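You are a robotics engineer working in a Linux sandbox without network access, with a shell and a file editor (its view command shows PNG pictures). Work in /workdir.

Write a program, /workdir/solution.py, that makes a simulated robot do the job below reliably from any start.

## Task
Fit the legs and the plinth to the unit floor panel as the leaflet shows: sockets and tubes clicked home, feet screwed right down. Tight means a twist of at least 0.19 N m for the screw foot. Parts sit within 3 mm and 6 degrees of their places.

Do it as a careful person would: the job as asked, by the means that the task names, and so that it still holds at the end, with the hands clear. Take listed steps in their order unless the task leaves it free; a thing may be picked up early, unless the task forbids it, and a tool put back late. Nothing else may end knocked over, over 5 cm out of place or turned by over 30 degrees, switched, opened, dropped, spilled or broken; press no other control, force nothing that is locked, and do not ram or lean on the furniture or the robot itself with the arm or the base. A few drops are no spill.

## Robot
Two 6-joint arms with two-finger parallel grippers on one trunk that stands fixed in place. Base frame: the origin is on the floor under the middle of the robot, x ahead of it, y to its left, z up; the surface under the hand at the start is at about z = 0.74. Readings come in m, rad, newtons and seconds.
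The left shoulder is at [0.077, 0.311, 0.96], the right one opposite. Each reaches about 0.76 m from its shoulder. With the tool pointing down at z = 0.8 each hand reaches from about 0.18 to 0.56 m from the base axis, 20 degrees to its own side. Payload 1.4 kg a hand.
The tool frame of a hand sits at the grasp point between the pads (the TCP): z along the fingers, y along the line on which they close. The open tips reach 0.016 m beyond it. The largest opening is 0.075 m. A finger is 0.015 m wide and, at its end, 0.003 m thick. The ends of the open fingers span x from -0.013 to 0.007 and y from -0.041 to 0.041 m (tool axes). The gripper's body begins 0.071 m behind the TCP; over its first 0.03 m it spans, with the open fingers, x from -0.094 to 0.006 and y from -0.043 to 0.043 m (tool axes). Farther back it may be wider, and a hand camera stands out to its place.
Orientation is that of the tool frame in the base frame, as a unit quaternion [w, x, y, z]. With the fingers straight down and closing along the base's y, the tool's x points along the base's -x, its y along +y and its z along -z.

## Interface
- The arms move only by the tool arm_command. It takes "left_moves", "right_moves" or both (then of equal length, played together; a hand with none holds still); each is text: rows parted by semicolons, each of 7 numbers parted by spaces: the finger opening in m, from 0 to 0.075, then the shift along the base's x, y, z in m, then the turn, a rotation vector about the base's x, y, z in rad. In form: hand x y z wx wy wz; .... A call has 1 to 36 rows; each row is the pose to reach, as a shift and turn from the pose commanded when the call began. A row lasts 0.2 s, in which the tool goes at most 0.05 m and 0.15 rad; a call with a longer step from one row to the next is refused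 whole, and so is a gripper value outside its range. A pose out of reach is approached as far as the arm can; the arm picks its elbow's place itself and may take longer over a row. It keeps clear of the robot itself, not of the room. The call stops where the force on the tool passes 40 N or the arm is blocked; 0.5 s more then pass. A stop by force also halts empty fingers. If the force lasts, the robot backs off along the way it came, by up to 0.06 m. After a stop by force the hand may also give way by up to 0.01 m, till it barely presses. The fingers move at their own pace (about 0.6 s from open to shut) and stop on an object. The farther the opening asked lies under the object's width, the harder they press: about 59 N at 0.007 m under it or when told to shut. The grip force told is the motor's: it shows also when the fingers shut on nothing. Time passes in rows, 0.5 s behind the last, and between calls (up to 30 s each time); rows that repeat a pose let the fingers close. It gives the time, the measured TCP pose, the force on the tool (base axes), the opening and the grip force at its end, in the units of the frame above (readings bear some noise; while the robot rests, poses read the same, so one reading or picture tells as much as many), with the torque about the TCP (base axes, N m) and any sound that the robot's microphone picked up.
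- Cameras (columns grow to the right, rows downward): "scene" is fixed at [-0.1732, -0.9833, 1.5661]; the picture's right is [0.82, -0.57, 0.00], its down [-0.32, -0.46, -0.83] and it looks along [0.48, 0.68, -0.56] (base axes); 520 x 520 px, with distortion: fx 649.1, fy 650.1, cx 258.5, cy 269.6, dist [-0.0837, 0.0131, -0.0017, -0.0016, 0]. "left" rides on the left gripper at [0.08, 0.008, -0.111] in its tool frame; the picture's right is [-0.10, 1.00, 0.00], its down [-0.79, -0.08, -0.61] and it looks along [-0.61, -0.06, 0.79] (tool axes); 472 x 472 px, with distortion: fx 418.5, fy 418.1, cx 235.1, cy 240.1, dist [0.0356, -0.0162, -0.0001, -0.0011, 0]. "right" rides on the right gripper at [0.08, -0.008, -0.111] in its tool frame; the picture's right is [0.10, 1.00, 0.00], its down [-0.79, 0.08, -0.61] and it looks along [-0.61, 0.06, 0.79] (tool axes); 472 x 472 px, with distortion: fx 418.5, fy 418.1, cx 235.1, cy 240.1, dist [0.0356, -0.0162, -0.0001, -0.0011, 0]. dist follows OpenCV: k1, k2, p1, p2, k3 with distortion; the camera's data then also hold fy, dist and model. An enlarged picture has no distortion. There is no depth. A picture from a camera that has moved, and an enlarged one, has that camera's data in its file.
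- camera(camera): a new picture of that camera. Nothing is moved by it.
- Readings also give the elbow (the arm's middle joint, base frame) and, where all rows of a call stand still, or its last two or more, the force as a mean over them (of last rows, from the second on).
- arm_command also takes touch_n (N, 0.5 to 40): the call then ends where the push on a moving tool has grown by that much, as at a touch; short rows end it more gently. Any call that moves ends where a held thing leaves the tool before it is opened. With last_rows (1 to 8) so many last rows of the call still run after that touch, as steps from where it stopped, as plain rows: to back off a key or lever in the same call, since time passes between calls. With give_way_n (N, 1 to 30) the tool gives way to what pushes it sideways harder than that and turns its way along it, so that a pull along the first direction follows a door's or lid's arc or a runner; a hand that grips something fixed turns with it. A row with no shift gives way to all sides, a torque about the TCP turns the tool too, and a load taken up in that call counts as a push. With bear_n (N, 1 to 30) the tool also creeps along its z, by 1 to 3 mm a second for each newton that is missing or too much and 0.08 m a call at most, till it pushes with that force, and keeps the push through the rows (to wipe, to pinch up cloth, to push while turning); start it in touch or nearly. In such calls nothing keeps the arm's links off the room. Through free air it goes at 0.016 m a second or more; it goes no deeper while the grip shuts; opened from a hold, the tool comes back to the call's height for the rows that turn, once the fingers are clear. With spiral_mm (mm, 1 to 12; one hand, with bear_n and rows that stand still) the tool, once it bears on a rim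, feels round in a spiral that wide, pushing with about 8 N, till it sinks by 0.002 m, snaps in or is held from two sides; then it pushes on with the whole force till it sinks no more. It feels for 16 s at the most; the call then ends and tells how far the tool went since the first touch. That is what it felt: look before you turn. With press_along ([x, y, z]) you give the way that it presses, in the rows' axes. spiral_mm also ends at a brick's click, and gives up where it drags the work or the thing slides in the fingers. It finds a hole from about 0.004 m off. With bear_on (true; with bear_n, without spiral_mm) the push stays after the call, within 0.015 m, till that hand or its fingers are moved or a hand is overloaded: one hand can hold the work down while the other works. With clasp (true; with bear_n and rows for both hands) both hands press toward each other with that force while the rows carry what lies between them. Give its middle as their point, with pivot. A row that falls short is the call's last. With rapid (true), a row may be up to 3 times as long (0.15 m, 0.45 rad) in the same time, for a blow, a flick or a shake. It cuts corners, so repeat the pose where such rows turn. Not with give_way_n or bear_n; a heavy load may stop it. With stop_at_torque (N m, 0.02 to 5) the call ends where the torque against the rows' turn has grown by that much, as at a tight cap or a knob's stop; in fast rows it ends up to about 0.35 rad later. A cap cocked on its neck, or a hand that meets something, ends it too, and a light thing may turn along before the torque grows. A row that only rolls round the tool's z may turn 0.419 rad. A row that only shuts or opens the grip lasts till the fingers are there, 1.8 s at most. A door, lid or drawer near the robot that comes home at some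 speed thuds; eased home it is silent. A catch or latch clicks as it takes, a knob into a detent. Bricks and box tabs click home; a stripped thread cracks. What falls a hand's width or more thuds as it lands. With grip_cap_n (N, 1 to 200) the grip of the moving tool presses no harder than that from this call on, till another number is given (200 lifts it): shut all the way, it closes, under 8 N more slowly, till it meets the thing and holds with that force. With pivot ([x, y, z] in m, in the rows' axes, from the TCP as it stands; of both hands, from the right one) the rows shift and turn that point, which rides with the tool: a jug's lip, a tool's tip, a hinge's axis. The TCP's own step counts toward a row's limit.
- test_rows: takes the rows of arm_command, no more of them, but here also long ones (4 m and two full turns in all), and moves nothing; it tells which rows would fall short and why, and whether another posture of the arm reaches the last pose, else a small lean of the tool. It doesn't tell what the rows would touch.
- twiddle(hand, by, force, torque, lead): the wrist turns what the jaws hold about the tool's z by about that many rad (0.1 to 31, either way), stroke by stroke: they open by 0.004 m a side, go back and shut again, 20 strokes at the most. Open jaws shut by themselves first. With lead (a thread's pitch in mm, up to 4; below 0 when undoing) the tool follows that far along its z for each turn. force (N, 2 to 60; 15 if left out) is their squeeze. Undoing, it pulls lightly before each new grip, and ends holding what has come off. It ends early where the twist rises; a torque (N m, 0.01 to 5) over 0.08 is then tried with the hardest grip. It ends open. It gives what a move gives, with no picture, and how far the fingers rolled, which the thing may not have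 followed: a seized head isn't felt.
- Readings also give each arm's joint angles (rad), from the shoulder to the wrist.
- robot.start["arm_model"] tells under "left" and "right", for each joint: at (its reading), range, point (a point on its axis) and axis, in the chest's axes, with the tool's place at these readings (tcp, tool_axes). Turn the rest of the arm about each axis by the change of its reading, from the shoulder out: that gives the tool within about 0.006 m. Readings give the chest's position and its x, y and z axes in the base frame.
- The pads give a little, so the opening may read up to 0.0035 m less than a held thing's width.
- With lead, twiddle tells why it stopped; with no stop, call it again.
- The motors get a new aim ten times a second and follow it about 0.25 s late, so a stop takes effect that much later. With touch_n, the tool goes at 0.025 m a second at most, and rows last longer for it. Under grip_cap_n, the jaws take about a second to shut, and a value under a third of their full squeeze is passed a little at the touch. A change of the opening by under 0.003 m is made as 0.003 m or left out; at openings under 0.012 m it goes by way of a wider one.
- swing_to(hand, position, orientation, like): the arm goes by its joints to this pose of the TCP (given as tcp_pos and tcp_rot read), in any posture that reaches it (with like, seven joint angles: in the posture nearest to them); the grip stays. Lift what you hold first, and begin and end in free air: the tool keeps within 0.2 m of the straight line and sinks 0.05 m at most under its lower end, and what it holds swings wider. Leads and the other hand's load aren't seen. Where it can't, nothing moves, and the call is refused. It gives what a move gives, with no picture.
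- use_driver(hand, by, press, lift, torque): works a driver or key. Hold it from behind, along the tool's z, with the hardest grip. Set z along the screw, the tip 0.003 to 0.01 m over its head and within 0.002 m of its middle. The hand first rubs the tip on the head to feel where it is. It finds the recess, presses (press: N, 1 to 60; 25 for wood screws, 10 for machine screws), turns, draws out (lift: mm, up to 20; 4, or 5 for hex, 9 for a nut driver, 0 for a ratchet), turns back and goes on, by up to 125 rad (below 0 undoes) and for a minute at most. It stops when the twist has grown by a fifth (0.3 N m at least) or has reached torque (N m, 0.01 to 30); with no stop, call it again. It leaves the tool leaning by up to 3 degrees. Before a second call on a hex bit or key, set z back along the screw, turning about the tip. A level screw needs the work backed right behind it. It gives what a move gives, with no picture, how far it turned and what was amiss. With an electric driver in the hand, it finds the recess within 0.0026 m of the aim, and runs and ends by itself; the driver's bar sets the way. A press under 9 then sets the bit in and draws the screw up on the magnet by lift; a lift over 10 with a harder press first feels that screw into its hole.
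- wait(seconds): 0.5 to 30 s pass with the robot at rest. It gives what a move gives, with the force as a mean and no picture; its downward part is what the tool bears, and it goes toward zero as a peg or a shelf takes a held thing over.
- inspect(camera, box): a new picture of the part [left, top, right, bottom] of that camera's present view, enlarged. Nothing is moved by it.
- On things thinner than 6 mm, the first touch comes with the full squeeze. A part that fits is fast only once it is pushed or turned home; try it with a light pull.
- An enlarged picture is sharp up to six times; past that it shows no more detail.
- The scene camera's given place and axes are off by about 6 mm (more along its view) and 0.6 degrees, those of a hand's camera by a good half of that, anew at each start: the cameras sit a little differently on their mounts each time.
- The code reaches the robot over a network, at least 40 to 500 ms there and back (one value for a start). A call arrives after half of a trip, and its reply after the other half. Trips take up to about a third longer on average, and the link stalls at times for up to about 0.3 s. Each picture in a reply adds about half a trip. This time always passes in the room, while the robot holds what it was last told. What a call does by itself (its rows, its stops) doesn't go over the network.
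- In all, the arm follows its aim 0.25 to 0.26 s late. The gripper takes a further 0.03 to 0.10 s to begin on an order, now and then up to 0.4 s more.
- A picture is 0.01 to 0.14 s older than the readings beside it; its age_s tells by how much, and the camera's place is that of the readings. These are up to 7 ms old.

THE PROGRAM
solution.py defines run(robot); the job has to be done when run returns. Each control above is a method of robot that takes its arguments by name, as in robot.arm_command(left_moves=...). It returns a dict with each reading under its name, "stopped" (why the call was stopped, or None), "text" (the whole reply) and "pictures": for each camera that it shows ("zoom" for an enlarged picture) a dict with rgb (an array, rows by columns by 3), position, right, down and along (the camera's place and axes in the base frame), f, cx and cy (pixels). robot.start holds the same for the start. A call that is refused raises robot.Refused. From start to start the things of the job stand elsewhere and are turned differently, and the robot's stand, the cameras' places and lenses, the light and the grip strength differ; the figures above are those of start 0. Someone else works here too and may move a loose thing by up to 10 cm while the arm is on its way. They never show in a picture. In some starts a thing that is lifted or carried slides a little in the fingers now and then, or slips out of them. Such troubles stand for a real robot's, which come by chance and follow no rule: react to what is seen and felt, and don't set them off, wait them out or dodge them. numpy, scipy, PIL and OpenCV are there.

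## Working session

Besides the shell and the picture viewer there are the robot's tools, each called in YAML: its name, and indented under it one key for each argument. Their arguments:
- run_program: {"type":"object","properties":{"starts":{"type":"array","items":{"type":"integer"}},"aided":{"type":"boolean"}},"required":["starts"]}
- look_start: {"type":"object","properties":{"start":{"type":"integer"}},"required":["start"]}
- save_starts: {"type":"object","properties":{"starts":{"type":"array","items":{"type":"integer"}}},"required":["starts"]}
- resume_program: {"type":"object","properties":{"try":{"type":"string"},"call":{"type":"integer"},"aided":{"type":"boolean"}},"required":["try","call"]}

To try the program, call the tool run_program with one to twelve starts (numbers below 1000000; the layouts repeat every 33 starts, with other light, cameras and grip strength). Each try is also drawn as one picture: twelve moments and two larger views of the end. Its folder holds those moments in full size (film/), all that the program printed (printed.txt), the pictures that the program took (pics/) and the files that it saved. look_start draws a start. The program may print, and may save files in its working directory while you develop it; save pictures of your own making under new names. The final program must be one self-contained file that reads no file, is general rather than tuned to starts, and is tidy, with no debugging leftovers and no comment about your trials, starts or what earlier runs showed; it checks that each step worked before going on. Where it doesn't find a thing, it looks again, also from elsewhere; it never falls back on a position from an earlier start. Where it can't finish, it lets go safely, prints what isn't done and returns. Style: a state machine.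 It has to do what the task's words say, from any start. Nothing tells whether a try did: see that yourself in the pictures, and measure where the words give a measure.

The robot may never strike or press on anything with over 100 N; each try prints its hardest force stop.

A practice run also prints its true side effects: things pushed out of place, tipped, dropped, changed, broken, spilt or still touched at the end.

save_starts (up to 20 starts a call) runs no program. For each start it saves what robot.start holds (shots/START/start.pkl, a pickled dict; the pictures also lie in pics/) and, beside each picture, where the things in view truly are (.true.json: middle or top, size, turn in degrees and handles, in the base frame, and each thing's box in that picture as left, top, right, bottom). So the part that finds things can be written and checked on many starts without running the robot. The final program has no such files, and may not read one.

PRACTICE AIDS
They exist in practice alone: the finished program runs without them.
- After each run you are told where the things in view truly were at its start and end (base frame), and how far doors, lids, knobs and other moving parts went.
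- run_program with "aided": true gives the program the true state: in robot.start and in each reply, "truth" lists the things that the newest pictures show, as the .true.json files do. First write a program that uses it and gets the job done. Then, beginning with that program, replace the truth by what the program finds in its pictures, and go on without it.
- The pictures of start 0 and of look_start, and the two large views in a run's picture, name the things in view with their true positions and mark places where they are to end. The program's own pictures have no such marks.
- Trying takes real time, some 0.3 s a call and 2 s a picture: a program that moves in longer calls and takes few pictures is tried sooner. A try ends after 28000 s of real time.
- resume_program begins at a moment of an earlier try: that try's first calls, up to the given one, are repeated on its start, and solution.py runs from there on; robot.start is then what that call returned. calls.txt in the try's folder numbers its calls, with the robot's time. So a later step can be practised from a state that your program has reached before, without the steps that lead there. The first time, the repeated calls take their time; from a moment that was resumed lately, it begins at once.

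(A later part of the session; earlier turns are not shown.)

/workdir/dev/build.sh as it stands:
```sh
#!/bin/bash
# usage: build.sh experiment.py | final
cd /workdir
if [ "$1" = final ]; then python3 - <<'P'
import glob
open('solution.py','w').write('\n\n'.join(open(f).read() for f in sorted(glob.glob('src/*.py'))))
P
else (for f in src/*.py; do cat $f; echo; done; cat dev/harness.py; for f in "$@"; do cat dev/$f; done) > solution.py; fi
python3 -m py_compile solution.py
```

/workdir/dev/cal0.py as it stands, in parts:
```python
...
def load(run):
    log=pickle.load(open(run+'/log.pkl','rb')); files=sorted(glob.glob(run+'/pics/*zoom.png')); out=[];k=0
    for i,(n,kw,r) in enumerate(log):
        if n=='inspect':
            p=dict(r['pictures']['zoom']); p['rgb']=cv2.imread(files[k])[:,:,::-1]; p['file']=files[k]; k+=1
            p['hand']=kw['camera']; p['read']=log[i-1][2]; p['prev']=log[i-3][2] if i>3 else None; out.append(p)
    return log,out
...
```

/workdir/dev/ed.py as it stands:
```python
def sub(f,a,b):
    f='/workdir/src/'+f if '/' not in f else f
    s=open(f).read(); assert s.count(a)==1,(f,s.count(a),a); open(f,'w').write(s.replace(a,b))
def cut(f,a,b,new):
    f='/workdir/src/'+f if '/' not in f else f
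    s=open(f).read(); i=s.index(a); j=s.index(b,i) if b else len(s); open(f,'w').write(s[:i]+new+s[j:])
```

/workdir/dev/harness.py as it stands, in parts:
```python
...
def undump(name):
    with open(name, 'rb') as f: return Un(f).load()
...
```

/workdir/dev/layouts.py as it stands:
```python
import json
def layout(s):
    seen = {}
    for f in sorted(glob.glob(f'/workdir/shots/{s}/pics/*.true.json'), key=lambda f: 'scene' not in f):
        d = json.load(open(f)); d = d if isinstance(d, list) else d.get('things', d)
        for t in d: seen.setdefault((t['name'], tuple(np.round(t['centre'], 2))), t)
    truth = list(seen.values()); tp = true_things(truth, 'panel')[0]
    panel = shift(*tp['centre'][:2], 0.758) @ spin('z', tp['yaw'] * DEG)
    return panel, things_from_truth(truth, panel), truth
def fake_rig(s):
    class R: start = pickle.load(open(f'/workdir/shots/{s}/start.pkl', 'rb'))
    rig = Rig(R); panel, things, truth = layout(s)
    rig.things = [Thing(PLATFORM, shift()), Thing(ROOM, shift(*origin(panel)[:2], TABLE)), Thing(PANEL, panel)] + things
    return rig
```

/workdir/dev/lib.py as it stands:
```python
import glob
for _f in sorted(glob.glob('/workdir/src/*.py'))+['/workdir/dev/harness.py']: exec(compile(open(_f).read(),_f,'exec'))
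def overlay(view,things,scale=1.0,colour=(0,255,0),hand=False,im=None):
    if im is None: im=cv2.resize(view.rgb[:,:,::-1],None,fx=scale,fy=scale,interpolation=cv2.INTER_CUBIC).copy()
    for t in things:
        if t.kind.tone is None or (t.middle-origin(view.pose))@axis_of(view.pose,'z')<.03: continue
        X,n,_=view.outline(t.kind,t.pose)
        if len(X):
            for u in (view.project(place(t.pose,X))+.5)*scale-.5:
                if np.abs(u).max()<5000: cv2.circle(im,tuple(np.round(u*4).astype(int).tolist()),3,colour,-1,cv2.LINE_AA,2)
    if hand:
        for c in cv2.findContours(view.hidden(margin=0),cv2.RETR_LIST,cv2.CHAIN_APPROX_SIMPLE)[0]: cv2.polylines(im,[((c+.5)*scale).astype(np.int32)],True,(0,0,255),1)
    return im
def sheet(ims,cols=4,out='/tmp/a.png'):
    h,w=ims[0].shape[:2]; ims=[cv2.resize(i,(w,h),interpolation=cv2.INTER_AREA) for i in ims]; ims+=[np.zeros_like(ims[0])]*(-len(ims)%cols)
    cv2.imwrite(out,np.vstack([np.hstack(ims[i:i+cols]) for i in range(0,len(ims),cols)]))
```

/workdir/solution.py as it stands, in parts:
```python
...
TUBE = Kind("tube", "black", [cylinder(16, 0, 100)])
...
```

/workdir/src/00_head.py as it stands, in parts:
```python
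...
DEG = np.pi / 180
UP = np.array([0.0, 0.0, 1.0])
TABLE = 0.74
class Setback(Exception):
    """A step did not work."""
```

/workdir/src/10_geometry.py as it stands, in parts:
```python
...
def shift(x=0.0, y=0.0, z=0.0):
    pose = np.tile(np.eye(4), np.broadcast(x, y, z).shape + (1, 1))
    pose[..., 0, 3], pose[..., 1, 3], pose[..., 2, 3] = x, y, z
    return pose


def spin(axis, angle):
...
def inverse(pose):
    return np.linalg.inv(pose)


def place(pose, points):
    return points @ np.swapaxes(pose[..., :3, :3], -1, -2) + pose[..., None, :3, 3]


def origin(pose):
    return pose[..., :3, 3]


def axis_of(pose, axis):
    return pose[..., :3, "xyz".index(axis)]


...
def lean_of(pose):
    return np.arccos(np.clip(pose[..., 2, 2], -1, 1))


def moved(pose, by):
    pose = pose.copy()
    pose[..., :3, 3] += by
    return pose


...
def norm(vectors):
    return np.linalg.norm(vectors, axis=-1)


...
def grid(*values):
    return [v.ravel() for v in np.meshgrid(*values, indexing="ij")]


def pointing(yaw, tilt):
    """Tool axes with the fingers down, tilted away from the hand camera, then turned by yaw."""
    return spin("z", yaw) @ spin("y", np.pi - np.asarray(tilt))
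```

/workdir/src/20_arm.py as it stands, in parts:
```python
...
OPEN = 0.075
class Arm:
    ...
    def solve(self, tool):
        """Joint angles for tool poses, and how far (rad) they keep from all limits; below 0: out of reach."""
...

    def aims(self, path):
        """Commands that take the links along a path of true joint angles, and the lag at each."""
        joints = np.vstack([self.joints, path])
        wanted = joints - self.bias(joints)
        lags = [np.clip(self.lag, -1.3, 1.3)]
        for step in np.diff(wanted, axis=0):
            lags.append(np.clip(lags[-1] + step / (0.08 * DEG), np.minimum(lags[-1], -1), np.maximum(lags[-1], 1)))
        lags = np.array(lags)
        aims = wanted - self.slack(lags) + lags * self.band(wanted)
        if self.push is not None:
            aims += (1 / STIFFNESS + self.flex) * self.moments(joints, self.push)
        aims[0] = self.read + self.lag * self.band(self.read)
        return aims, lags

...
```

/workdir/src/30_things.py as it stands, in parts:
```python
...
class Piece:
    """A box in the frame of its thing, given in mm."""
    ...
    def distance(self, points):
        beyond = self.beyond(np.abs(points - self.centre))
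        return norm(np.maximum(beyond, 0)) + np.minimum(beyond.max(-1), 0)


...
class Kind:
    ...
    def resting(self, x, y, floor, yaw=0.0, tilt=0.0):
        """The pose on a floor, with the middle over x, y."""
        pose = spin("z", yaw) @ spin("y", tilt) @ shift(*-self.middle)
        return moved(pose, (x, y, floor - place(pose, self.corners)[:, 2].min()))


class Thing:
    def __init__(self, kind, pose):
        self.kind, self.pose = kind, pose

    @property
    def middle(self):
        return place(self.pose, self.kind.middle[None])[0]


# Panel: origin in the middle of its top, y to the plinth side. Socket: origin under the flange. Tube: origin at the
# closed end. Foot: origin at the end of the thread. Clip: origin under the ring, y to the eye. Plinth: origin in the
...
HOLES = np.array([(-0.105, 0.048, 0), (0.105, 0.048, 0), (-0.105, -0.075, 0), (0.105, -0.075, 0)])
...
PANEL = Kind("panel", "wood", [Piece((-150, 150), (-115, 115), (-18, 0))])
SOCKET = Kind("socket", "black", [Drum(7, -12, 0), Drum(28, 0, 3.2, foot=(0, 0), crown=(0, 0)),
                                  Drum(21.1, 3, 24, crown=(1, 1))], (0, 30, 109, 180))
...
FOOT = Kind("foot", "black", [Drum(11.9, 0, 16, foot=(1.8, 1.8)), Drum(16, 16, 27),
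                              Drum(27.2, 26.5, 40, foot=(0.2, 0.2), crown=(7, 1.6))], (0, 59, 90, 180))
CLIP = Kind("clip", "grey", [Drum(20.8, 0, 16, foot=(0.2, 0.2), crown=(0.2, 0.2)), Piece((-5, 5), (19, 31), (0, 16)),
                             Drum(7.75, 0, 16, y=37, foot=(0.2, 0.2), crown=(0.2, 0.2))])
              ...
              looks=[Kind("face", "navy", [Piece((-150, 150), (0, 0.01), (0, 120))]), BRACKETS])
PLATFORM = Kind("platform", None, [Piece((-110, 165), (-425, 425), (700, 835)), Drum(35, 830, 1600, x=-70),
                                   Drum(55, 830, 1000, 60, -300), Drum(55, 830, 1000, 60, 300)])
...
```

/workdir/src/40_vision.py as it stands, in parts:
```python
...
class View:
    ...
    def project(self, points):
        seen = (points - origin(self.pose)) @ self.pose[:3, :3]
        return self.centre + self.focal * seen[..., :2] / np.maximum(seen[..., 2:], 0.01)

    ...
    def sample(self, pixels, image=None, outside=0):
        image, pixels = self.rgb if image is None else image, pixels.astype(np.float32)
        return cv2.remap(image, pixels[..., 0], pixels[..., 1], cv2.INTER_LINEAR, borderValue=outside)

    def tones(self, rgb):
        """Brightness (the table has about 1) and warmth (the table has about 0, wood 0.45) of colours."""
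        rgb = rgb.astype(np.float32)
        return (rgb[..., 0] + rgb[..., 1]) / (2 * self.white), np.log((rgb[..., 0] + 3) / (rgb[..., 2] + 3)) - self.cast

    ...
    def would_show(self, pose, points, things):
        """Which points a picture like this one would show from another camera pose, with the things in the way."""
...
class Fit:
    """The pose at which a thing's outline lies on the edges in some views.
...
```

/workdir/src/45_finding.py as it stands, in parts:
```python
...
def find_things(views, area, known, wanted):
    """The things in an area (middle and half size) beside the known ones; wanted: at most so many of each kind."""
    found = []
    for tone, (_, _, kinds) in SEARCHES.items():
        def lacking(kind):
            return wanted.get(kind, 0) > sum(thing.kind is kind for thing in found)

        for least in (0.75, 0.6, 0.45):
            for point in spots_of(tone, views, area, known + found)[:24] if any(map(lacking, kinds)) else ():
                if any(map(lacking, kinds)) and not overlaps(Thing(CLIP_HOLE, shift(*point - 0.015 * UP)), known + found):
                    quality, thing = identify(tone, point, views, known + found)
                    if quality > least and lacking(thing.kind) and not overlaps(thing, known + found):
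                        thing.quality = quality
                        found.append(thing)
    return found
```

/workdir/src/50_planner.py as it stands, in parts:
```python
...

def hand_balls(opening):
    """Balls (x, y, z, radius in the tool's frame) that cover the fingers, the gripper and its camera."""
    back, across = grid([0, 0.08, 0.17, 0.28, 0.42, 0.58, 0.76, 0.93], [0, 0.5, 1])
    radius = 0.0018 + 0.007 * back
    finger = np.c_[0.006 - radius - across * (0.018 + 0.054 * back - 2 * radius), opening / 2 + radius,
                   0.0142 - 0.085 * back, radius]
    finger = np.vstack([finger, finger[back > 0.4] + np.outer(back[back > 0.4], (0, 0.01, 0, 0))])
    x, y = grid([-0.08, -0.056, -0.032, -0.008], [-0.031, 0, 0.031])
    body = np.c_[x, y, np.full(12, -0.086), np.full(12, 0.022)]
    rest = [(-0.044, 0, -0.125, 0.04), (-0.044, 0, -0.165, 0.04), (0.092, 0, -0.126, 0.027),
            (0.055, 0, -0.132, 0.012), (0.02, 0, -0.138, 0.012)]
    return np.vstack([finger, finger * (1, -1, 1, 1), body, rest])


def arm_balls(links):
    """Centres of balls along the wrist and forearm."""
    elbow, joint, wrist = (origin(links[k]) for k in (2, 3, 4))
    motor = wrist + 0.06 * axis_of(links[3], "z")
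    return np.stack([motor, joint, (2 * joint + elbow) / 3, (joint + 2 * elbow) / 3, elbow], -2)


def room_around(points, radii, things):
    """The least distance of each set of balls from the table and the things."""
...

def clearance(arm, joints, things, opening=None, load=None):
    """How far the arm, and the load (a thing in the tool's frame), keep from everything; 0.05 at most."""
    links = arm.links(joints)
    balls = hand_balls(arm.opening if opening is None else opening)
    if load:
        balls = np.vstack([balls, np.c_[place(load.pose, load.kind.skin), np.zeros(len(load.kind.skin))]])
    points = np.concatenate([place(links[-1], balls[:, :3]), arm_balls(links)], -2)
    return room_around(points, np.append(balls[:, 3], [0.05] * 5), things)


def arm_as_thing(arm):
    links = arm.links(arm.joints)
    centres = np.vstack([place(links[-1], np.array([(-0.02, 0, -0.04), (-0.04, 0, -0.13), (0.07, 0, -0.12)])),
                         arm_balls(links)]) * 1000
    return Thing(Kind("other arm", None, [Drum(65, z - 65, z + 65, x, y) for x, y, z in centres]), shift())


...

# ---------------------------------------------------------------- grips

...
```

View /tmp/a.png

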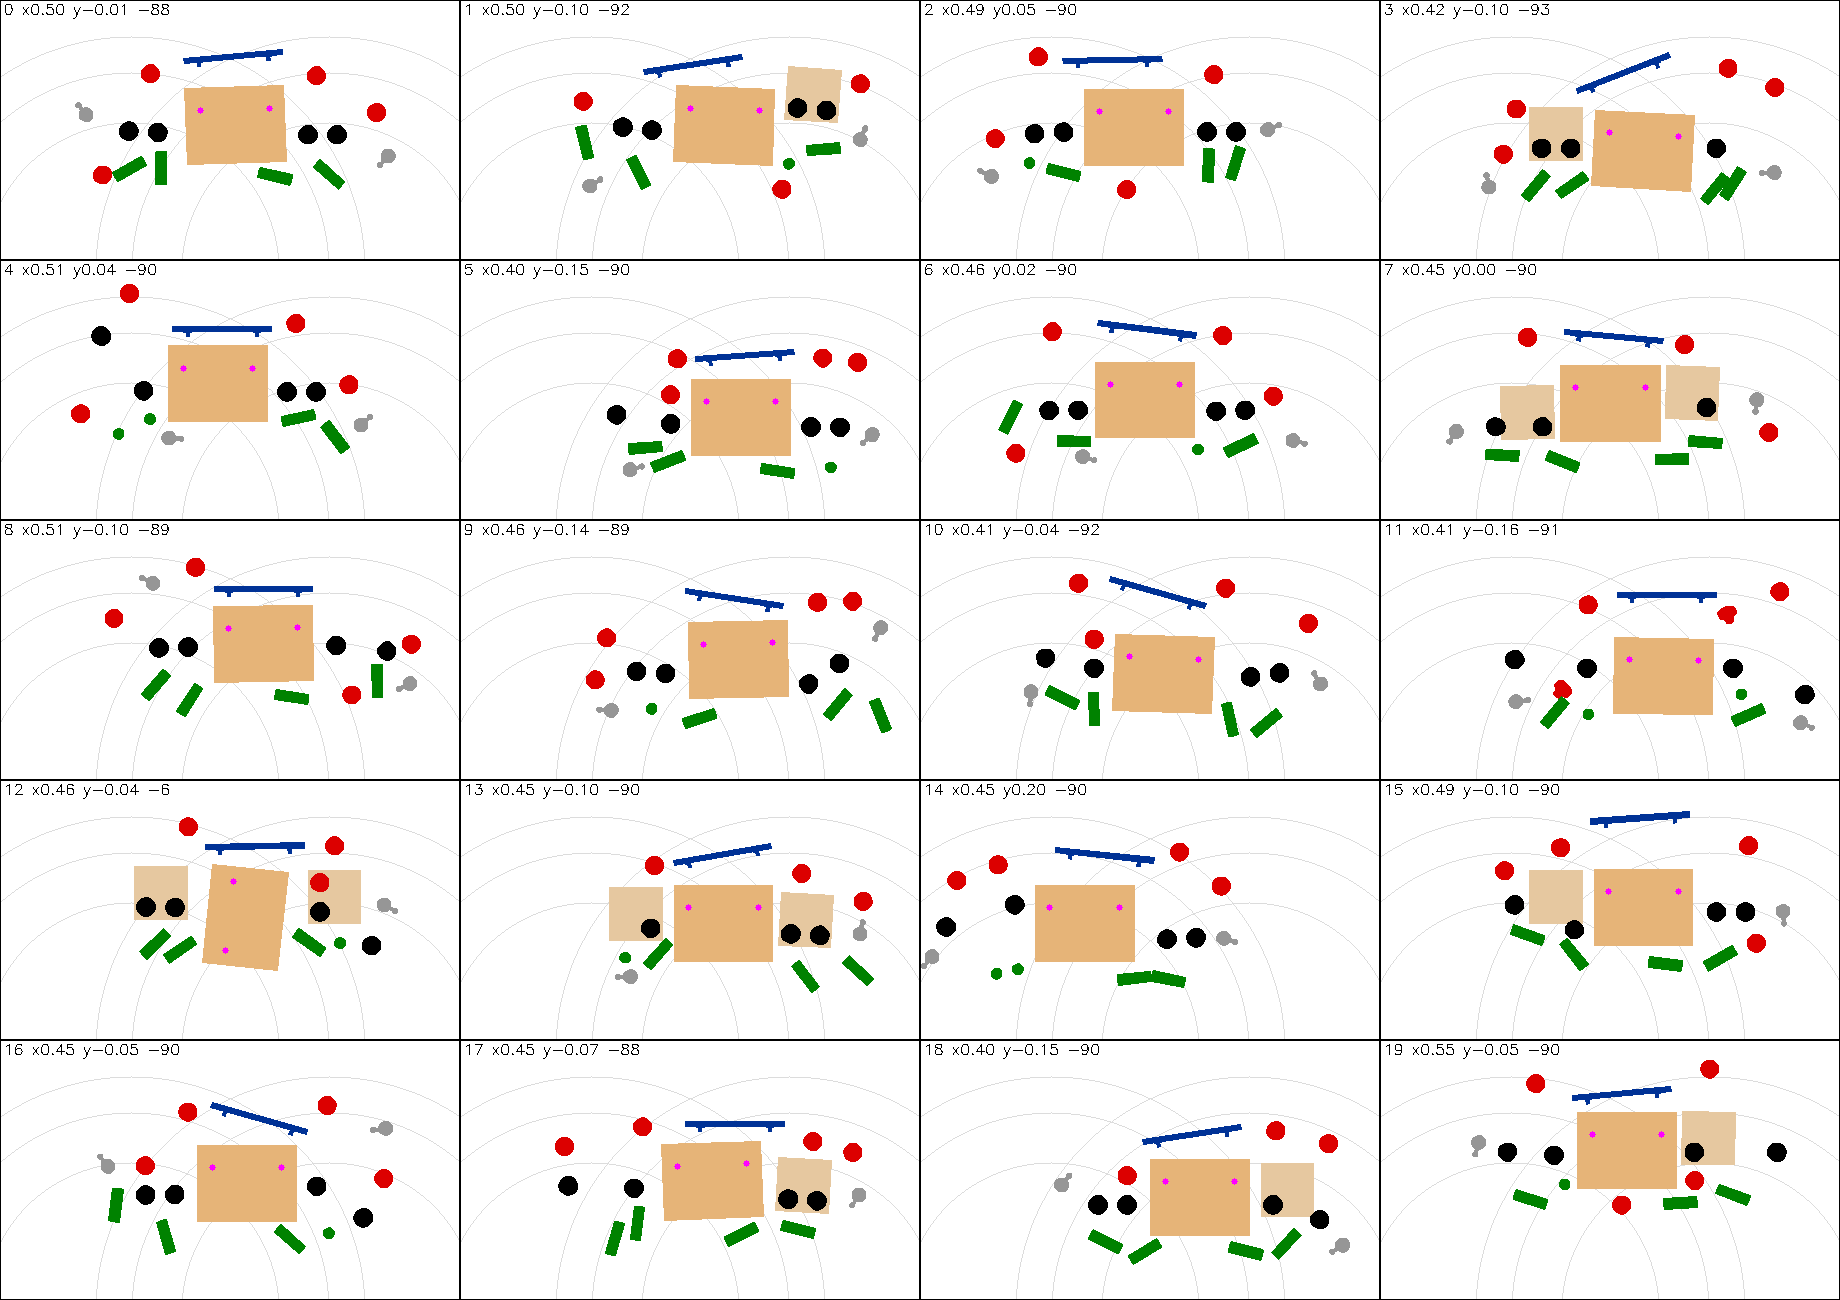

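```bash
cd /workdir
cat > /tmp/t.py <<'E'
exec(open('/workdir/dev/lib.py').read())
rows=[]
for s in (0,4,7,11,12):
    rig,panel,truth,n=undump(f'runs/020_start{s}/cal.pkl'); F,boards=undump(f'/tmp/found{s}.pkl'); row=[]
    for t in F:
        if t.kind is not TUBE: continue
        for e,pose in enumerate((t.pose@shift(z=.1), t.pose@spin('x',np.pi))):
            c=[]
            for v in rig.views:
                ray=origin(v.pose)-origin(pose); facing=ray@axis_of(pose,'z')/norm(ray)
                if facing>0.3 and v.would_show(v.pose,origin(pose)[None],[])[0]: c.append((facing/norm(ray),v))
            c.sort(key=lambda a:-a[0]); ims=[]
            for q,v in c[:2]:
                f=Fit([v],TUBE,t.pose,[.004,.004,.002,.02,.02,.02],(14,8,4,2)); P=f.pose@inverse(t.pose)@pose
                g=np.stack(np.meshgrid(*[np.linspace(-.02,.02,90)]*2,0),-1)[:,:,0]
                im=np.clip(v.sample(v.project(place(P,g)))[...,::-1]*(2.2*200/v.white),0,255).astype(np.uint8); cv2.putText(im,f'{q:.1f}',(0,10),0,.4,(0,0,255)); ims.append(im)
            row+=ims+[np.zeros((90,90,3),np.uint8)]*(2-len(ims))
    rows+=row+[np.zeros((90,90,3),np.uint8)]*(16-len(row))
sheet(rows,16)
E
python3 /tmp/t.py
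```

```text
(no output)
```

View /tmp/a.png

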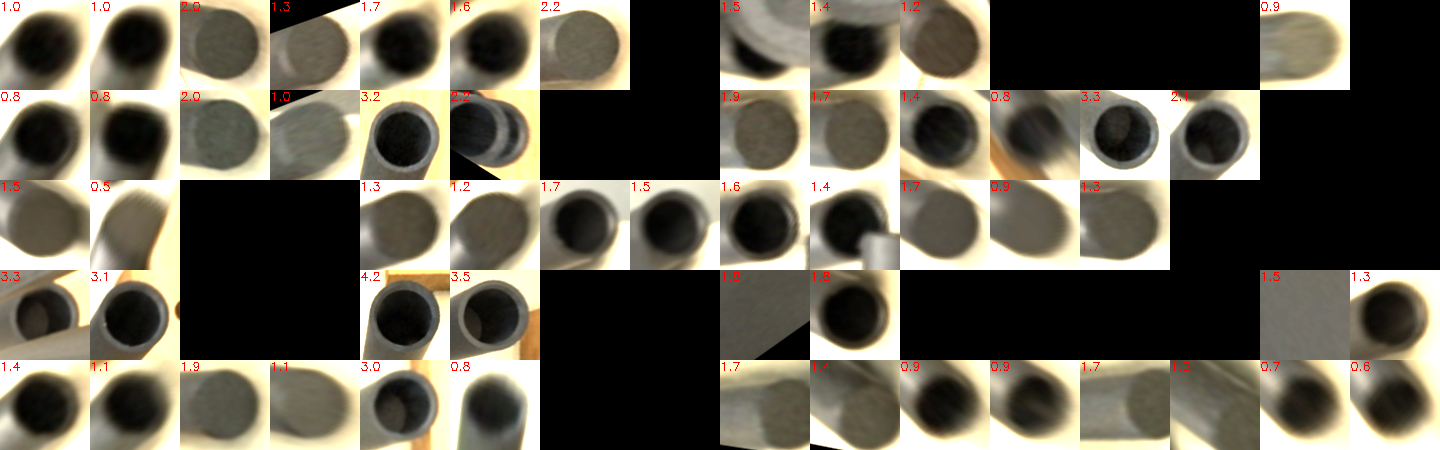

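```bash
cd /workdir; cat > /tmp/e.py <<'E'
exec(open('/workdir/dev/ed.py').read())
# ---- balls with per-pose openings
cut('50_planner.py','def hand_balls','def arm_balls','''def hand_balls():
    """Balls that cover the shut fingers, the gripper and its camera: centres, radii, and the side each opens to."""
    back, across = grid([0, 0.08, 0.17, 0.28, 0.42, 0.58, 0.76, 0.93], [0, 0.5, 1])
    radius = 0.0018 + 0.007 * back
    finger = np.c_[0.006 - radius - across * (0.018 + 0.054 * back - 2 * radius), radius, 0.0142 - 0.085 * back, radius]
    finger = np.vstack([finger, finger[back > 0.4] + np.outer(back[back > 0.4], (0, 0.01, 0, 0))])
    x, y = grid([-0.08, -0.056, -0.032, -0.008], [-0.031, 0, 0.031])
    rest = np.vstack([np.c_[x, y, np.full(12, -0.086), np.full(12, 0.022)], (-0.044, 0, -0.125, 0.04),
                      (-0.044, 0, -0.165, 0.04), (0.092, 0, -0.126, 0.027), (0.055, 0, -0.132, 0.012), (0.02, 0, -0.138, 0.012)])
    balls = np.vstack([finger, finger * (1, -1, 1, 1), rest])
    return balls[:, :3], balls[:, 3], np.repeat([1, -1, 0], [len(finger), len(finger), len(rest)])


BALLS, RADII, JAW_SIDES = hand_balls()


''')
cut('50_planner.py','def clearance','def arm_as_thing','''def clearance(arm, joints, things, opening=None, load=None):
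    """How far the arm, and the load (a thing in the tool's frame), keep from everything; 0.05 at most."""
    links = arm.links(joints)
    opening = np.asarray(arm.span if opening is None else opening)
    points = [place(links[-1], BALLS + opening[..., None, None] * np.outer(JAW_SIDES, (0, 0.5, 0))), arm_balls(links)]
    if load:
        points.append(place(links[-1] @ load.pose, load.kind.skin))
    points = np.concatenate(points, -2)
    return room_around(points, np.pad(np.append(RADII, [0.05] * 5), (0, points.shape[-2] - len(RADII) - 5)), things)


''')
cut('50_planner.py','# ---------------------------------------------------------------- grips',None,'')
s=open('/workdir/src/50_planner.py').read().rstrip()+'\n'; open('/workdir/src/50_planner.py','w').write(s)
sub('20_arm.py','''    def aims(self, path):''','''    @property
    def span(self):
        """How far the fingers will be apart."""
        return self.width if self.load else self.opening

    def aims(self, path):''')
sub('30_things.py','''Piece((-5, 5), (19, 31), (0, 16)),''','''Piece((-5, 5), (19, 31), (0, 16)),''')
sub('30_things.py','''PLATFORM = ''','''# How high over the panel each part sits when it is home, and how far it has then gone in.
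SEATS = {SOCKET: (0.0, 0.012), TUBE: (0.004, 0.02), CLIP: (0.024, 0.08), FOOT: (0.088, 0.016)}
PLINTH_SEAT = shift(y=0.0945)
PLATFORM = ''')
sub('45_finding.py','''                        thing.quality = quality
''','')
sub('45_finding.py','for least in (0.75, 0.6, 0.45):','for least in (0.75, 0.6, 0.3 if tone == "navy" else 0.42):')
s=open('/workdir/src/45_finding.py').read()+'''

def open_end_vote(tube, views, things):
    """Above 0 where the views show the tube's open end, which is dark inside, where its pose has it."""
    vote, inside = 0.0, 0.004 * np.column_stack(grid(range(-2, 3), range(-2, 3), [0]))
    for view, (sign, length) in itertools.product(views, ((1, 0.1), (-1, 0.0))):
        end = origin(tube.pose @ shift(z=length))
        ray = origin(view.pose) - end
        facing = sign * ray @ axis_of(tube.pose, "z") / norm(ray)
        if facing > 0.3 and view.would_show(view.pose, end[None], things)[0]:
            fit = Fit([view], TUBE, tube.pose, [0.004, 0.004, 0.002, 0.02, 0.02, 0.02], (14, 8, 4, 2))
            light = view.tones(view.sample(view.project(place(fit.pose @ shift(z=length), inside))[None]))[0]
            darkness = np.clip((0.13 - np.percentile(light, 30)) / 0.04, -0.5, 1)
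            vote += sign * darkness * facing / norm(ray) * (fit.share > 0.5)
    return vote
'''
open('/workdir/src/45_finding.py','w').write(s)
E
python3 /tmp/e.py
cat > src/55_grips.py <<'E'
# ---------------------------------------------------------------- grips, and the moves that bring a part to its seat

PAD = np.array([-0.003, 0.0, 0.008])
YAWS = spin("z", np.arange(0, 360, 10) * DEG)
LIFT = 0.02


def across(heights, tilts, width):
    """Grips that close across a thing's axis at these heights, and the thing's width at each."""
    heights, tilts = np.broadcast_arrays(heights, tilts)
    return shift(z=heights) @ pointing(0, tilts * DEG) @ shift(*-PAD), np.full(len(tilts), width)


def grips_on(kind):
    """Tool poses in a thing's frame (turns about its axis by styles), and the thing's width for each style."""
    gentle, steep, under = np.arange(-40, 61, 5), np.arange(70, 121, 10), np.arange(130, 231, 10)
    raised = 0.003 * np.minimum(np.abs(gentle) / 25, 1)
    if kind is SOCKET:
        families = [across(0.0225 + raised, gentle, 0.042), across(0.016, np.r_[steep, -steep, -50, -60], 0.042),
                    across(0.004, under, 0.056)]
    elif kind is TUBE:
        families = [across(*grid([0.025, 0.05, 0.075], np.arange(0, 360, 10)), 0.032)]
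    elif kind is CLIP:
        families = [across(0.0115 + raised, gentle, 0.042)]
    else:
        tilts, rolls = grid([78, 84], [-90, 90])
        by_the_rim = shift(-0.019, 0, 0.033) @ pointing(0, tilts * DEG) @ spin("z", rolls * DEG) @ shift(0.003, 0, -0.016)
        families = [across(0.032, np.r_[gentle, steep, -steep, -50, -60], 0.055), across(0.028, under, 0.055),
                    (by_the_rim, np.full(4, 0.013))]
    poses, widths = (np.concatenate(column) for column in zip(*families))
    return YAWS[:, None] @ poses, widths


GRIPS = {kind: grips_on(kind) for kind in SEATS}


def opening_for(width):
    return np.minimum(width + 0.022, OPEN)


def way_out(tools, rise):
    """The tool poses straight above, and from there farther back and up, where the hand waits and looks."""
    back = UP - axis_of(tools, "z")
    risen = moved(tools, rise * UP)
    return risen, moved(risen, 0.04 * back / np.maximum(norm(back), 0.1)[..., None])


def effort(arm, tools, rise, things, openings, fussy=1.0):
    """How awkward it is to work at the tool poses and to come and go; infinite where it can't be done."""
    costs = np.full(tools.shape[:-2], np.inf)
    able = (arm.solve(tools)[1] > 0.03) & (tools[..., 2, 2] < 0)
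    tools, openings = tools[able], np.broadcast_to(openings, able.shape)[able]
    joints, room = arm.solve(np.array([tools, *way_out(tools, rise)]))
    room, gap = room.min(0), clearance(arm, joints, things, openings).min(0)
    cost = (fussy * (lean_of(tools @ spin("x", np.pi)) ** 2 + 3 * tools[:, 2, 1] ** 2) + 0.1 * norm(joints[0, :, 4:]) ** 2
            + 0.03 / np.maximum(room, 0.01) + 2 * np.maximum(1 - gap / 0.008, 0) ** 2)
    costs[able] = np.where((room > 0.03) & (gap > 0.001), cost, np.inf)
    return costs


class Station:
    """A pose at which a part is taken or left, with the effort of each grip (arms by turns by styles)."""

    def __init__(self, arms, part, things, rise=LIFT, fussy=1.0):
        self.pose = part.pose
        grips, widths = GRIPS[part.kind]
        self.taking = np.array([effort(arm, part.pose @ grips, rise, things + [part], opening_for(widths), fussy)
                                for arm in arms])
        self.leaving = self.taking if part.kind is CLIP else self.taking.min(1, keepdims=True)


class Move:
    """The easiest way to bring a part from one station to another in one grip."""

    def __init__(self, arms, part, start, end):
        costs = start.taking + end.leaving
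        hand, turn, style = np.unravel_index(np.argmin(costs), costs.shape)
        grips, widths = GRIPS[part.kind]
        self.cost, self.arm, self.grip, self.width = costs.min(), arms[hand], grips[turn, style], widths[style]
        self.part, self.end = part, end


def free_spots(arms, panel, things):
    """A few places on the panel and on the table where there is room to leave a part."""
    x, y = grid(np.arange(-0.14, 0.2, 0.02), np.arange(-0.6, 0.61, 0.02))
    spots = np.c_[x + panel[0, 3], y + panel[1, 3], np.full(len(x), TABLE)]
    inward = np.min(PANEL.pieces[0].half[:2] - np.abs(place(inverse(panel), spots)[:, :2]), 1)
    spots[inward > 0.055, 2] = panel[2, 3]
    room = np.full(len(spots), 0.09)
    for thing in things:
        heights = (0.005, 0.03) if thing.kind is not PANEL else (0.012,)
        gaps = np.min([piece.distance(place(inverse(thing.pose), spots + height * UP))
                       for piece in thing.kind.pieces for height in heights], 0)
        room = np.minimum(room, np.where((thing.kind is PANEL) & (inward > 0.055), 1, gaps))
    room[norm(spots[:, None] - place(panel, HOLES)).min(1) < 0.045] = 0
    wishes = [(0.4, 0.0)] + [arm.base[:2] + (out, 0) for arm in arms for out in (0.3, 0.48)]
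    best = {int(np.argmax(np.where(room > 0.04, 4 * room - norm(spots[:, :2] - wish), -9))) for wish in wishes}
    return [spots[k] for k in sorted(best) if room[k] > 0.04]


def rests_at(kind, spots, tilts):
    """Poses in which a part may be left at the spots."""
    return [kind.resting(*spot, turn * DEG, tilt * DEG) for spot in spots for tilt in tilts
            for turn in (range(0, 360, 60) if kind is CLIP or tilt % 180 else [0])]


def plan_move(arms, parts, seat, panel, things):
    """The first move of the easiest way to bring one of the parts to the seat, by way of rests where need be."""
    kind = parts[0].kind
    goal = Station(arms, Thing(kind, seat), things, SEATS[kind][1] + 0.008, fussy=5.0)
    starts = [Station(arms, part, [thing for thing in things if thing is not part]) for part in parts]
    stations, onward, ways = [goal], [0.0], []
    spots = free_spots(arms, panel, things)
    for tilts, enough in (((), 0.0), ((0,), goal.leaving.min() + 1.8), (kind.rests[1:-1] or kind.rests[1:], np.inf)):
        if ways and ways[0][0] < enough:
            break
        stations += [Station(arms, Thing(kind, pose), things) for pose in rests_at(kind, spots, tilts)]
        steps = np.array([[np.min(start.taking + end.leaving) + 0.7 for end in stations] for start in stations])
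        onward = np.append(0, np.full(len(stations) - 1, np.inf))
        for _ in range(3):
            onward = np.minimum(onward, (steps + onward).min(1))
        moves = [(Move(arms, part, start, end), rest) for part, start in zip(parts, starts) for end, rest in zip(stations, onward)]
        ways = sorted(((move.cost + rest, move) for move, rest in moves if move.cost + rest < np.inf), key=lambda way: way[0])
    if not ways:
        raise Setback(f"no {kind.name} can be brought to its seat")
    move = ways[0][1]
    move.final, move.total = move.end is goal, ways[0][0]
    return move
E
cat > /tmp/p.py <<'E'
exec(open('/workdir/dev/lib.py').read()); exec(open('/workdir/dev/layouts.py').read())
rng=np.random.default_rng(0)
for s in map(int,sys.argv[1:]):
    rig=fake_rig(s); panel=rig.things[2].pose; out=[]; t0=time.process_time()
    for t in rig.things:
        if t.kind is TUBE and lean_of(t.pose)>1 and rng.random()<.5: t.pose=t.pose@shift(z=.1)@spin('x',np.pi)
    for kind in (SOCKET,TUBE,CLIP,FOOT):
        for h in range(2 if kind is CLIP else 4):
            seat=panel@shift(*HOLES[h])@shift(z=SEATS[kind][0]); o=kind.name[0].upper()
            for k in range(5):
                parts=[t for t in rig.things if t.kind is kind and not hasattr(t,'done')]
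                if not parts: o+='-'; break
                try: m=plan_move(rig.arms,parts,seat,panel,rig.things)
                except Setback: o+='FAIL'; break
                o+=f'{m.arm.name[0]}{lean_of(m.part.pose@m.grip@spin("x",np.pi))/DEG:.0f}'; m.part.pose=m.end.pose
                if m.final: m.part.done=1; o+=f'>{lean_of(m.grip@spin("x",np.pi))/DEG:.0f}'; break
            out.append(o)
    print(s,f'{time.process_time()-t0:.0f}s',' '.join(out),flush=True)
E
(python3 /tmp/p.py 0 2 4 6 8 10 12 14 16 18 & python3 /tmp/p.py 1 3 5 7 9 11 13 15 17 19; wait)
```

```text
0 44s Sl15>15 Sr15>15 Sl0>0 Sr0>0 Tr40l20>20 Tr30r20>20 Tl40l0>0 Tl40r0>0 Cl25>25 Cr20>20 Fl20>20 Fr20>20 Fr30>30 Fl30>30
1 63s Sl25>25 Sr10>10 Sl5>5 Sr10>10 Tr30>30 Tl30r10>10 Tr30l10>10 Tl0l40r10>10 Cr30>30 Cl25r25>25 Fl30>30 Fr15>15 Fr30>30 F-
2 41s Sl10>10 Sr20>20 Sl0>0 Sr5>5 Tl0>0 Tr40r20>20 Tl40l0>0 Tr20r10>10 Cl25>25 Cr25>25 Fl20>20 Fr25>25 Fr30l10>10 Fl50r10>10
3 46s Sl10>10 Sr0>0 Sl0>0 S- Tr40r20>20 Tl30r0>0 Tr22r0>0 Tr30r0>0 Cl20>20 Cr5>5 Fl20>20 Fr25>25 Fl10>10 Fr35r0>0
4 54s Sl15>15 Sr20>20 Sr25>25 Sl30>30 Tl10>10 Tl10r20>20 Tl40l0>0 Tr40r0>0 Cl25>25 Cr25>25 Fl20>20 Fr25>25 Fr40l10>10 FFAIL
5 46s Sr5>5 Sr0>0 Sl0>0 Sr5>5 Tr10>10 Tr40r0>0 Tl20r0>0 Tr30>60 Cr20>20 Cr5>5 Fr15>15 Fr20>20 Fl10>10 Fl30r15>15
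6 42s Sl5>5 Sr10>10 Sl0>0 Sr0>0 Tl10>10 Tr40r10>10 Tl40l0>0 Tl20r10>10 Cl10>10 Cr25>25 Fl15>15 Fr15>15 Fr30>30 Fl30>30
7 44s Sl5>5 Sr5>5 Sl24>5 S- Tl40l10>10 Tr40r10>10 Tl30l0>0 Tr40r0>0 Cl10>10 Cr0>0 Fl25>25 Fr15>15 Fr25>25 F-
8 54s Sl25>25 Sr10>10 Sl5>5 Sr24>5 Tr30r30>30 Tr40r10>10 Tl40l10>10 Tr30r0>0 Cl35>35 Cr20>20 Fl30>30 Fr20>20 Fr15>15 Fl55r5>5
9 51s Sr15>15 Sr26>5 Sl5>5 Sr15>15 Tr20>20 Tr40r10>10 Tr30r0>0 Tr40r0>0 Cl25>25 Cr25r5>5 Fr25>25 Fr30>30 Fl10>10 Fl10r15>15
10 80s Sl5>5 Sr0>0 Sr5>5 Sl14>15 Tr40l10>10 Tl40r0>0 Tl30l0>0 Tr0r40r0>0 Cl20>20 Cr5>5 Fl10>10 Fr15>15 Fr35l5>5 Fl40r5>5
11 64s Sr5>5 Sr0>0 Sl5>5 Sr15>15 Tr10>10 Tr0>0 Tr40r0>0 Tl40r20>20 Cr10>10 Cl0r25>25 Fr35>25 Fr40r5>5 Fl35l10>10 Fr21r19r0>0
13 37s Sl15>15 Sr5>5 Sr0>0 S- Tl10>10 Tr30r0>0 Tl40l0>0 Tr40r0>0 Cr25>25 Cr25>25 Fr25>25 Fr15>15 Fl30>30 F-
12 70s Sr0>0 Sr25>25 Sl10>10 Sl20r15>15 Tr0>0 Tr30r30>30 Tr40r0>0 Tl40r20>20 Cr5>5 C- Fr10>10 Fr35>35 FFAIL FFAIL
15 45s Sl4>25 Sr10>10 Sl5>5 Sr0>0 Tr30r30>30 Tl30r10>10 Tl40l10>10 Tr20r10>10 Cr30>30 C- Fl30>30 Fr15>15 Fl40l10>10 Fr40r5>5
14 50s Sl5>5 Sl10>10 Sl10>10 Sr10>10 Tl0>0 Tl10>10 Tl40l0>0 Tl40l0>0 Cl5>5 Cr30>30 Fl25>25 Fl25>25 Fr15l5>5 Fr40l5>5
17 85s Sl10>10 Sr5>5 Sl0>0 Sr0>0 Tr40l20>20 Tl30r10>10 Tr30r10>10 Tl0l40r0>0 Cr5l25>25 C- Fl20>20 Fr15>15 Fr15>15 Fl25r5>5
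16 53s Sl10>10 Sr5>5 Sl0>0 Sr0>0 Tr20>20 Tl40r10>10 Tl40l0>0 Tr14>80 Cl25>25 Cr30>30 Fl15>15 Fr10>10 Fl35l5>5 Fr35r5>5
19 50s Sl25>25 Sr20>20 Sl25>5 Sr15>15 Tl30>30 Tr40r20>20 Tl40l10>10 Tr40r10>10 Cl20l30>30 C- Fl35>35 Fr25>25 Fl50l15>15 FFAIL
Still running in the background as job /tmp/bash_jobs.1000/aeecad36a5e6 (pid 4000).
```

```bash
cd /workdir; J=/tmp/bash_jobs.1000/aeecad36a5e6; cat $J/rc; tail -2 $J/stdout; cat $J/stderr | tail -5; ps aux | grep p.py | head -3; ls src
```

```text
0
19 50s Sl25>25 Sr20>20 Sl25>5 Sr15>15 Tl30>30 Tr40r20>20 Tl40l10>10 Tr40r10>10 Cl20l30>30 C- Fl35>35 Fr25>25 Fl50l15>15 FFAIL
18 100s Sr5>5 Sr10>10 Sl0>0 Sr14>15 Tl40r10>10 Tr30r0>0 Tl0l40l0>0 Tr0r50r0>0 Cr20>20 Cl0r5>5 Fr20>20 Fr20>20 Fr20>20 F-
agent     4234  0.0  0.0   4320  2652 ?        S    05:29   0:00 grep p.py
00_head.py
10_geometry.py
20_arm.py
30_things.py
40_vision.py
45_finding.py
50_planner.py
55_grips.py
60_rig.py
65_calibration.py
```

```bash
cd /workdir; cat > /tmp/q.py <<'E'
exec(open('/workdir/dev/lib.py').read()); exec(open('/workdir/dev/layouts.py').read())
for s in (4,12,19):
    rig=fake_rig(s); panel=rig.things[2].pose; G,W=GRIPS[FOOT]
    for t in rig.things:
        if t.kind is FOOT and t.middle[0]>.66:
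            oth=[u for u in rig.things if u is not t]; st=Station(rig.arms,t,oth); print(s,t.middle,'best',st.taking.min())
            for arm in rig.arms:
                T=t.pose@G[:,-4:]; j,room=arm.solve(np.array([T,*way_out(T,LIFT)])); r=room.min(0); i,k=np.unravel_index(np.argmax(r),r.shape)
                if r.max()>-0.2: print('  ',arm.name,room[:,i,k],k,j[0,i,k]/DEG,[ (u.kind.name,round(float(clearance(arm,j[:,i,k],[u],0.035).min()),4)) for u in rig.things if clearance(arm,j[:,i,k],[u],0.035).min()<clearance(arm,j[:,i,k],[],0.035).min()],clearance(arm,j[:,i,k],[],0.035))
E
python3 /tmp/q.py
```

```text
4 [0.779 0.306 0.76 ] best inf
   left [0.4999 0.517  0.5184] 0 [  5.8773  79.3369 -19.2564 -47.9695  -7.7041 -88.3523] [('socket', -0.0309), ('foot', -0.0042)] [0.0019 0.0219 0.05  ]
4 [ 0.688 -0.198  0.76 ] best 0.6355102912200961
   right [0.6216 0.648  0.6392] 1 [ -5.2207  73.429   -5.4825 -52.3907  39.1699  80.0278] [('foot', -0.0042), ('foot', -0.0011)] [0.0019 0.0219 0.05  ]
   left [-0.07   -0.0322  0.2073] 0 [-38.9769 104.7051 -76.2392 -16.1108  13.6655 -92.9624] [('panel', -0.0139), ('socket', 0.003), ('foot', -0.0004)] [0.0041 0.0228 0.05  ]
12 [0.738 0.128 0.76 ] best inf
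   right [-0.0715 -0.0337  0.2081] 1 [ 32.1033 104.7184 -76.2392 -16.2571 -10.8577  92.3366] [('panel', -0.0138), ('plinth', -0.0146), ('foot', -0.0002)] [0.0042 0.0228 0.05  ]
   left [0.5318 0.5318 0.5341] 1 [-20.8574  76.6744 -12.5544 -51.8662  11.5947  87.5005] [('panel', -0.0055), ('socket', -0.0072), ('foot', -0.0042), ('holder', -0.0201)] [0.0019 0.0219 0.05  ]
12 [ 0.681 -0.316  0.76 ] best 0.5577997886095039
   right [0.6139 0.6414 0.6155] 0 [ 14.0947  72.3772  -3.0582 -52.8323 -42.8937 -78.6106] [('panel', -0.005), ('foot', -0.0241), ('foot', -0.0042), ('holder', -0.0201)] [0.0019 0.0219 0.05  ]
19 [0.748 0.226 0.76 ] best 1.2842029726918969
   left [0.5606 0.5801 0.5853] 1 [-15.9122  77.8039 -15.8186 -48.8958  23.3582  84.733 ] [('tube', -0.0059), ('foot', -0.0042), ('socket', -0.0133)] [0.0019 0.0219 0.05  ]
19 [ 0.792 -0.301  0.76 ] best inf
   right [0.4586 0.4689 0.4679] 0 [  1.6874  80.3381 -21.707  -46.5809   5.1962 -91.1076] [('socket', -0.0059), ('foot', -0.0042), ('holder', -0.0201)] [0.0019 0.0219 0.05  ]
```

```bash
cd /workdir; cat > /tmp/e.py <<'E'
exec(open('/workdir/dev/ed.py').read())
sub('55_grips.py','''        tilts, rolls = grid([78, 84], [-90, 90])
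        by_the_rim = shift(-0.019, 0, 0.033) @ pointing(0, tilts * DEG) @ spin("z", rolls * DEG) @ shift(0.003, 0, -0.016)
''','''        tilts, rolls = grid([64, 70], [-90, 90])
        by_the_rim = shift(-0.027, 0, 0.041) @ pointing(0, tilts * DEG) @ spin("z", rolls * DEG) @ shift(0.003, 0, -0.003)
''')
sub('55_grips.py','np.minimum(width + 0.022, OPEN)','np.clip(width + 0.022, 0.05, OPEN)')
cut('55_grips.py','def way_out','def effort','''def way_out(tools, rise):
    """The tool poses straight above (behind, if one finger is under the thing), and farther out, to look from."""
    back = UP - axis_of(tools, "z")
    risen = moved(tools, rise * np.where(np.abs(tools[..., 2, 1:2]) > 0.85, back - UP, UP))
    return risen, moved(risen, 0.04 * back / np.maximum(norm(back), 0.1)[..., None])


''')
sub('55_grips.py','''(((), 0.0), ((0,), goal.leaving.min() + 1.8), (kind.rests[1:-1] or kind.rests[1:], np.inf)):
        if ways and ways[0][0] < enough:''','''(((), 0.0), ((0,), 1.8), (kind.rests[1:-1] or kind.rests[1:], 4.0)):
        if ways and ways[0][0] < goal.leaving.min() + enough:''')
E
python3 /tmp/e.py; python3 /tmp/q.py; (timeout 500 python3 /tmp/p.py 4 5 19 & timeout 500 python3 /tmp/p.py 12 16; wait)
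```

```text
4 [0.779 0.306 0.76 ] best 3.970282305381337
   left [0.4946 0.4948 0.4951] 3 [ -3.0667  74.2661 -18.9348 -35.3281   1.0024  89.6351] [('foot', 0.0038)] [0.0172 0.0241 0.05  ]
4 [ 0.688 -0.198  0.76 ] best 0.6355102912200961
   right [0.7446 0.7568 0.7419] 2 [ 22.468   67.6426  -4.7767 -38.2307 -34.8641 -75.3111] [('panel', 0.0023), ('foot', 0.0038), ('socket', 0.0164)] [0.0172 0.0241 0.05  ]
   left [-0.1123  0.0409  0.2544] 2 [-38.7227 100.3349 -76.2392  -3.5564  12.8804 -94.7742] [('panel', 0.0048), ('plinth', 0.0162), ('foot', 0.0089)] [0.0198 0.0241 0.05  ]
12 [0.738 0.128 0.76 ] best 3.9463764099458514
   right [-0.1144  0.0404  0.2562] 3 [ 31.9007 100.3565 -76.2392  -3.7796 -10.236   93.7684] [('panel', 0.0049), ('plinth', -0.0148), ('foot', 0.0091)] [0.0198 0.0241 0.05  ]
   left [0.5583 0.561  0.5645] 3 [-20.6038  72.1519 -14.0694 -37.6992  10.8952  85.9827] [('panel', 0.0067), ('plinth', 0.013), ('foot', 0.0038), ('holder', -0.0017)] [0.0172 0.0241 0.05  ]
12 [ 0.681 -0.316  0.76 ] best 0.5577997886095039
   right [0.7751 0.7878 0.8043] 1 [-13.9368  61.9172   1.2576 -32.7246  30.1177  73.5649] [('foot', 0.0047), ('holder', 0.005)] [0.0169 0.0257 0.05  ]
19 [0.748 0.226 0.76 ] best 1.2842029726918969
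   left [0.584  0.5875 0.592 ] 0 [  0.3687  68.8143 -13.5553 -28.725  -11.1001 -84.509 ] [('foot', 0.0047)] [0.0169 0.0257 0.05  ]
19 [ 0.792 -0.301  0.76 ] best 3.994811339482773
   right [0.4254 0.4559 0.4545] 2 [  1.7972  76.3271 -23.7537 -32.4973   4.8883 -91.7838] [('foot', 0.0038), ('holder', -0.0017)] [0.0172 0.0241 0.05  ]
12 56s Sr0>0 Sr25>25 Sl10>10 Sl20r15>15 Tr0>0 Tr30r30>30 Tl30r0>0 Tl40r20>20 Cr5>5 C- Fr10>10 Fr35>35 Fl64r49>10 F-
4 56s Sl15>15 Sr20>20 Sr25>25 Sl30>30 Tl10>10 Tl10r20>20 Tr30l0>0 Tr30r0>0 Cl25>25 Cr25>25 Fl20>20 Fr25>25 Fr40l10>10 Fl64r49>10
5 49s Sr5>5 Sr0>0 Sl0>0 Sr5>5 Tr10>10 Tr30r0>0 Tr30r0>0 Tl40r10>10 Cr20>20 Cr5>5 Fr15>15 Fr20>20 Fl10>10 Fl30r15>15
16 77s Sl10>10 Sr5>5 Sl0>0 Sr0>0 Tr20>20 Tl40r10>10 Tl40l0>0 Tl0l40r0>0 Cl25>25 Cr30>30 Fl15>15 Fr10>10 Fl35l5>5 Fr35r5>5
19 51s Sl25>25 Sr20>20 Sl25>5 Sr15>15 Tl30>30 Tr40r20>20 Tl40l10>10 Tr20r10>10 Cl20l30>30 C- Fl35>35 Fr25>25 Fl50l15>15 Fr64r49>10
```

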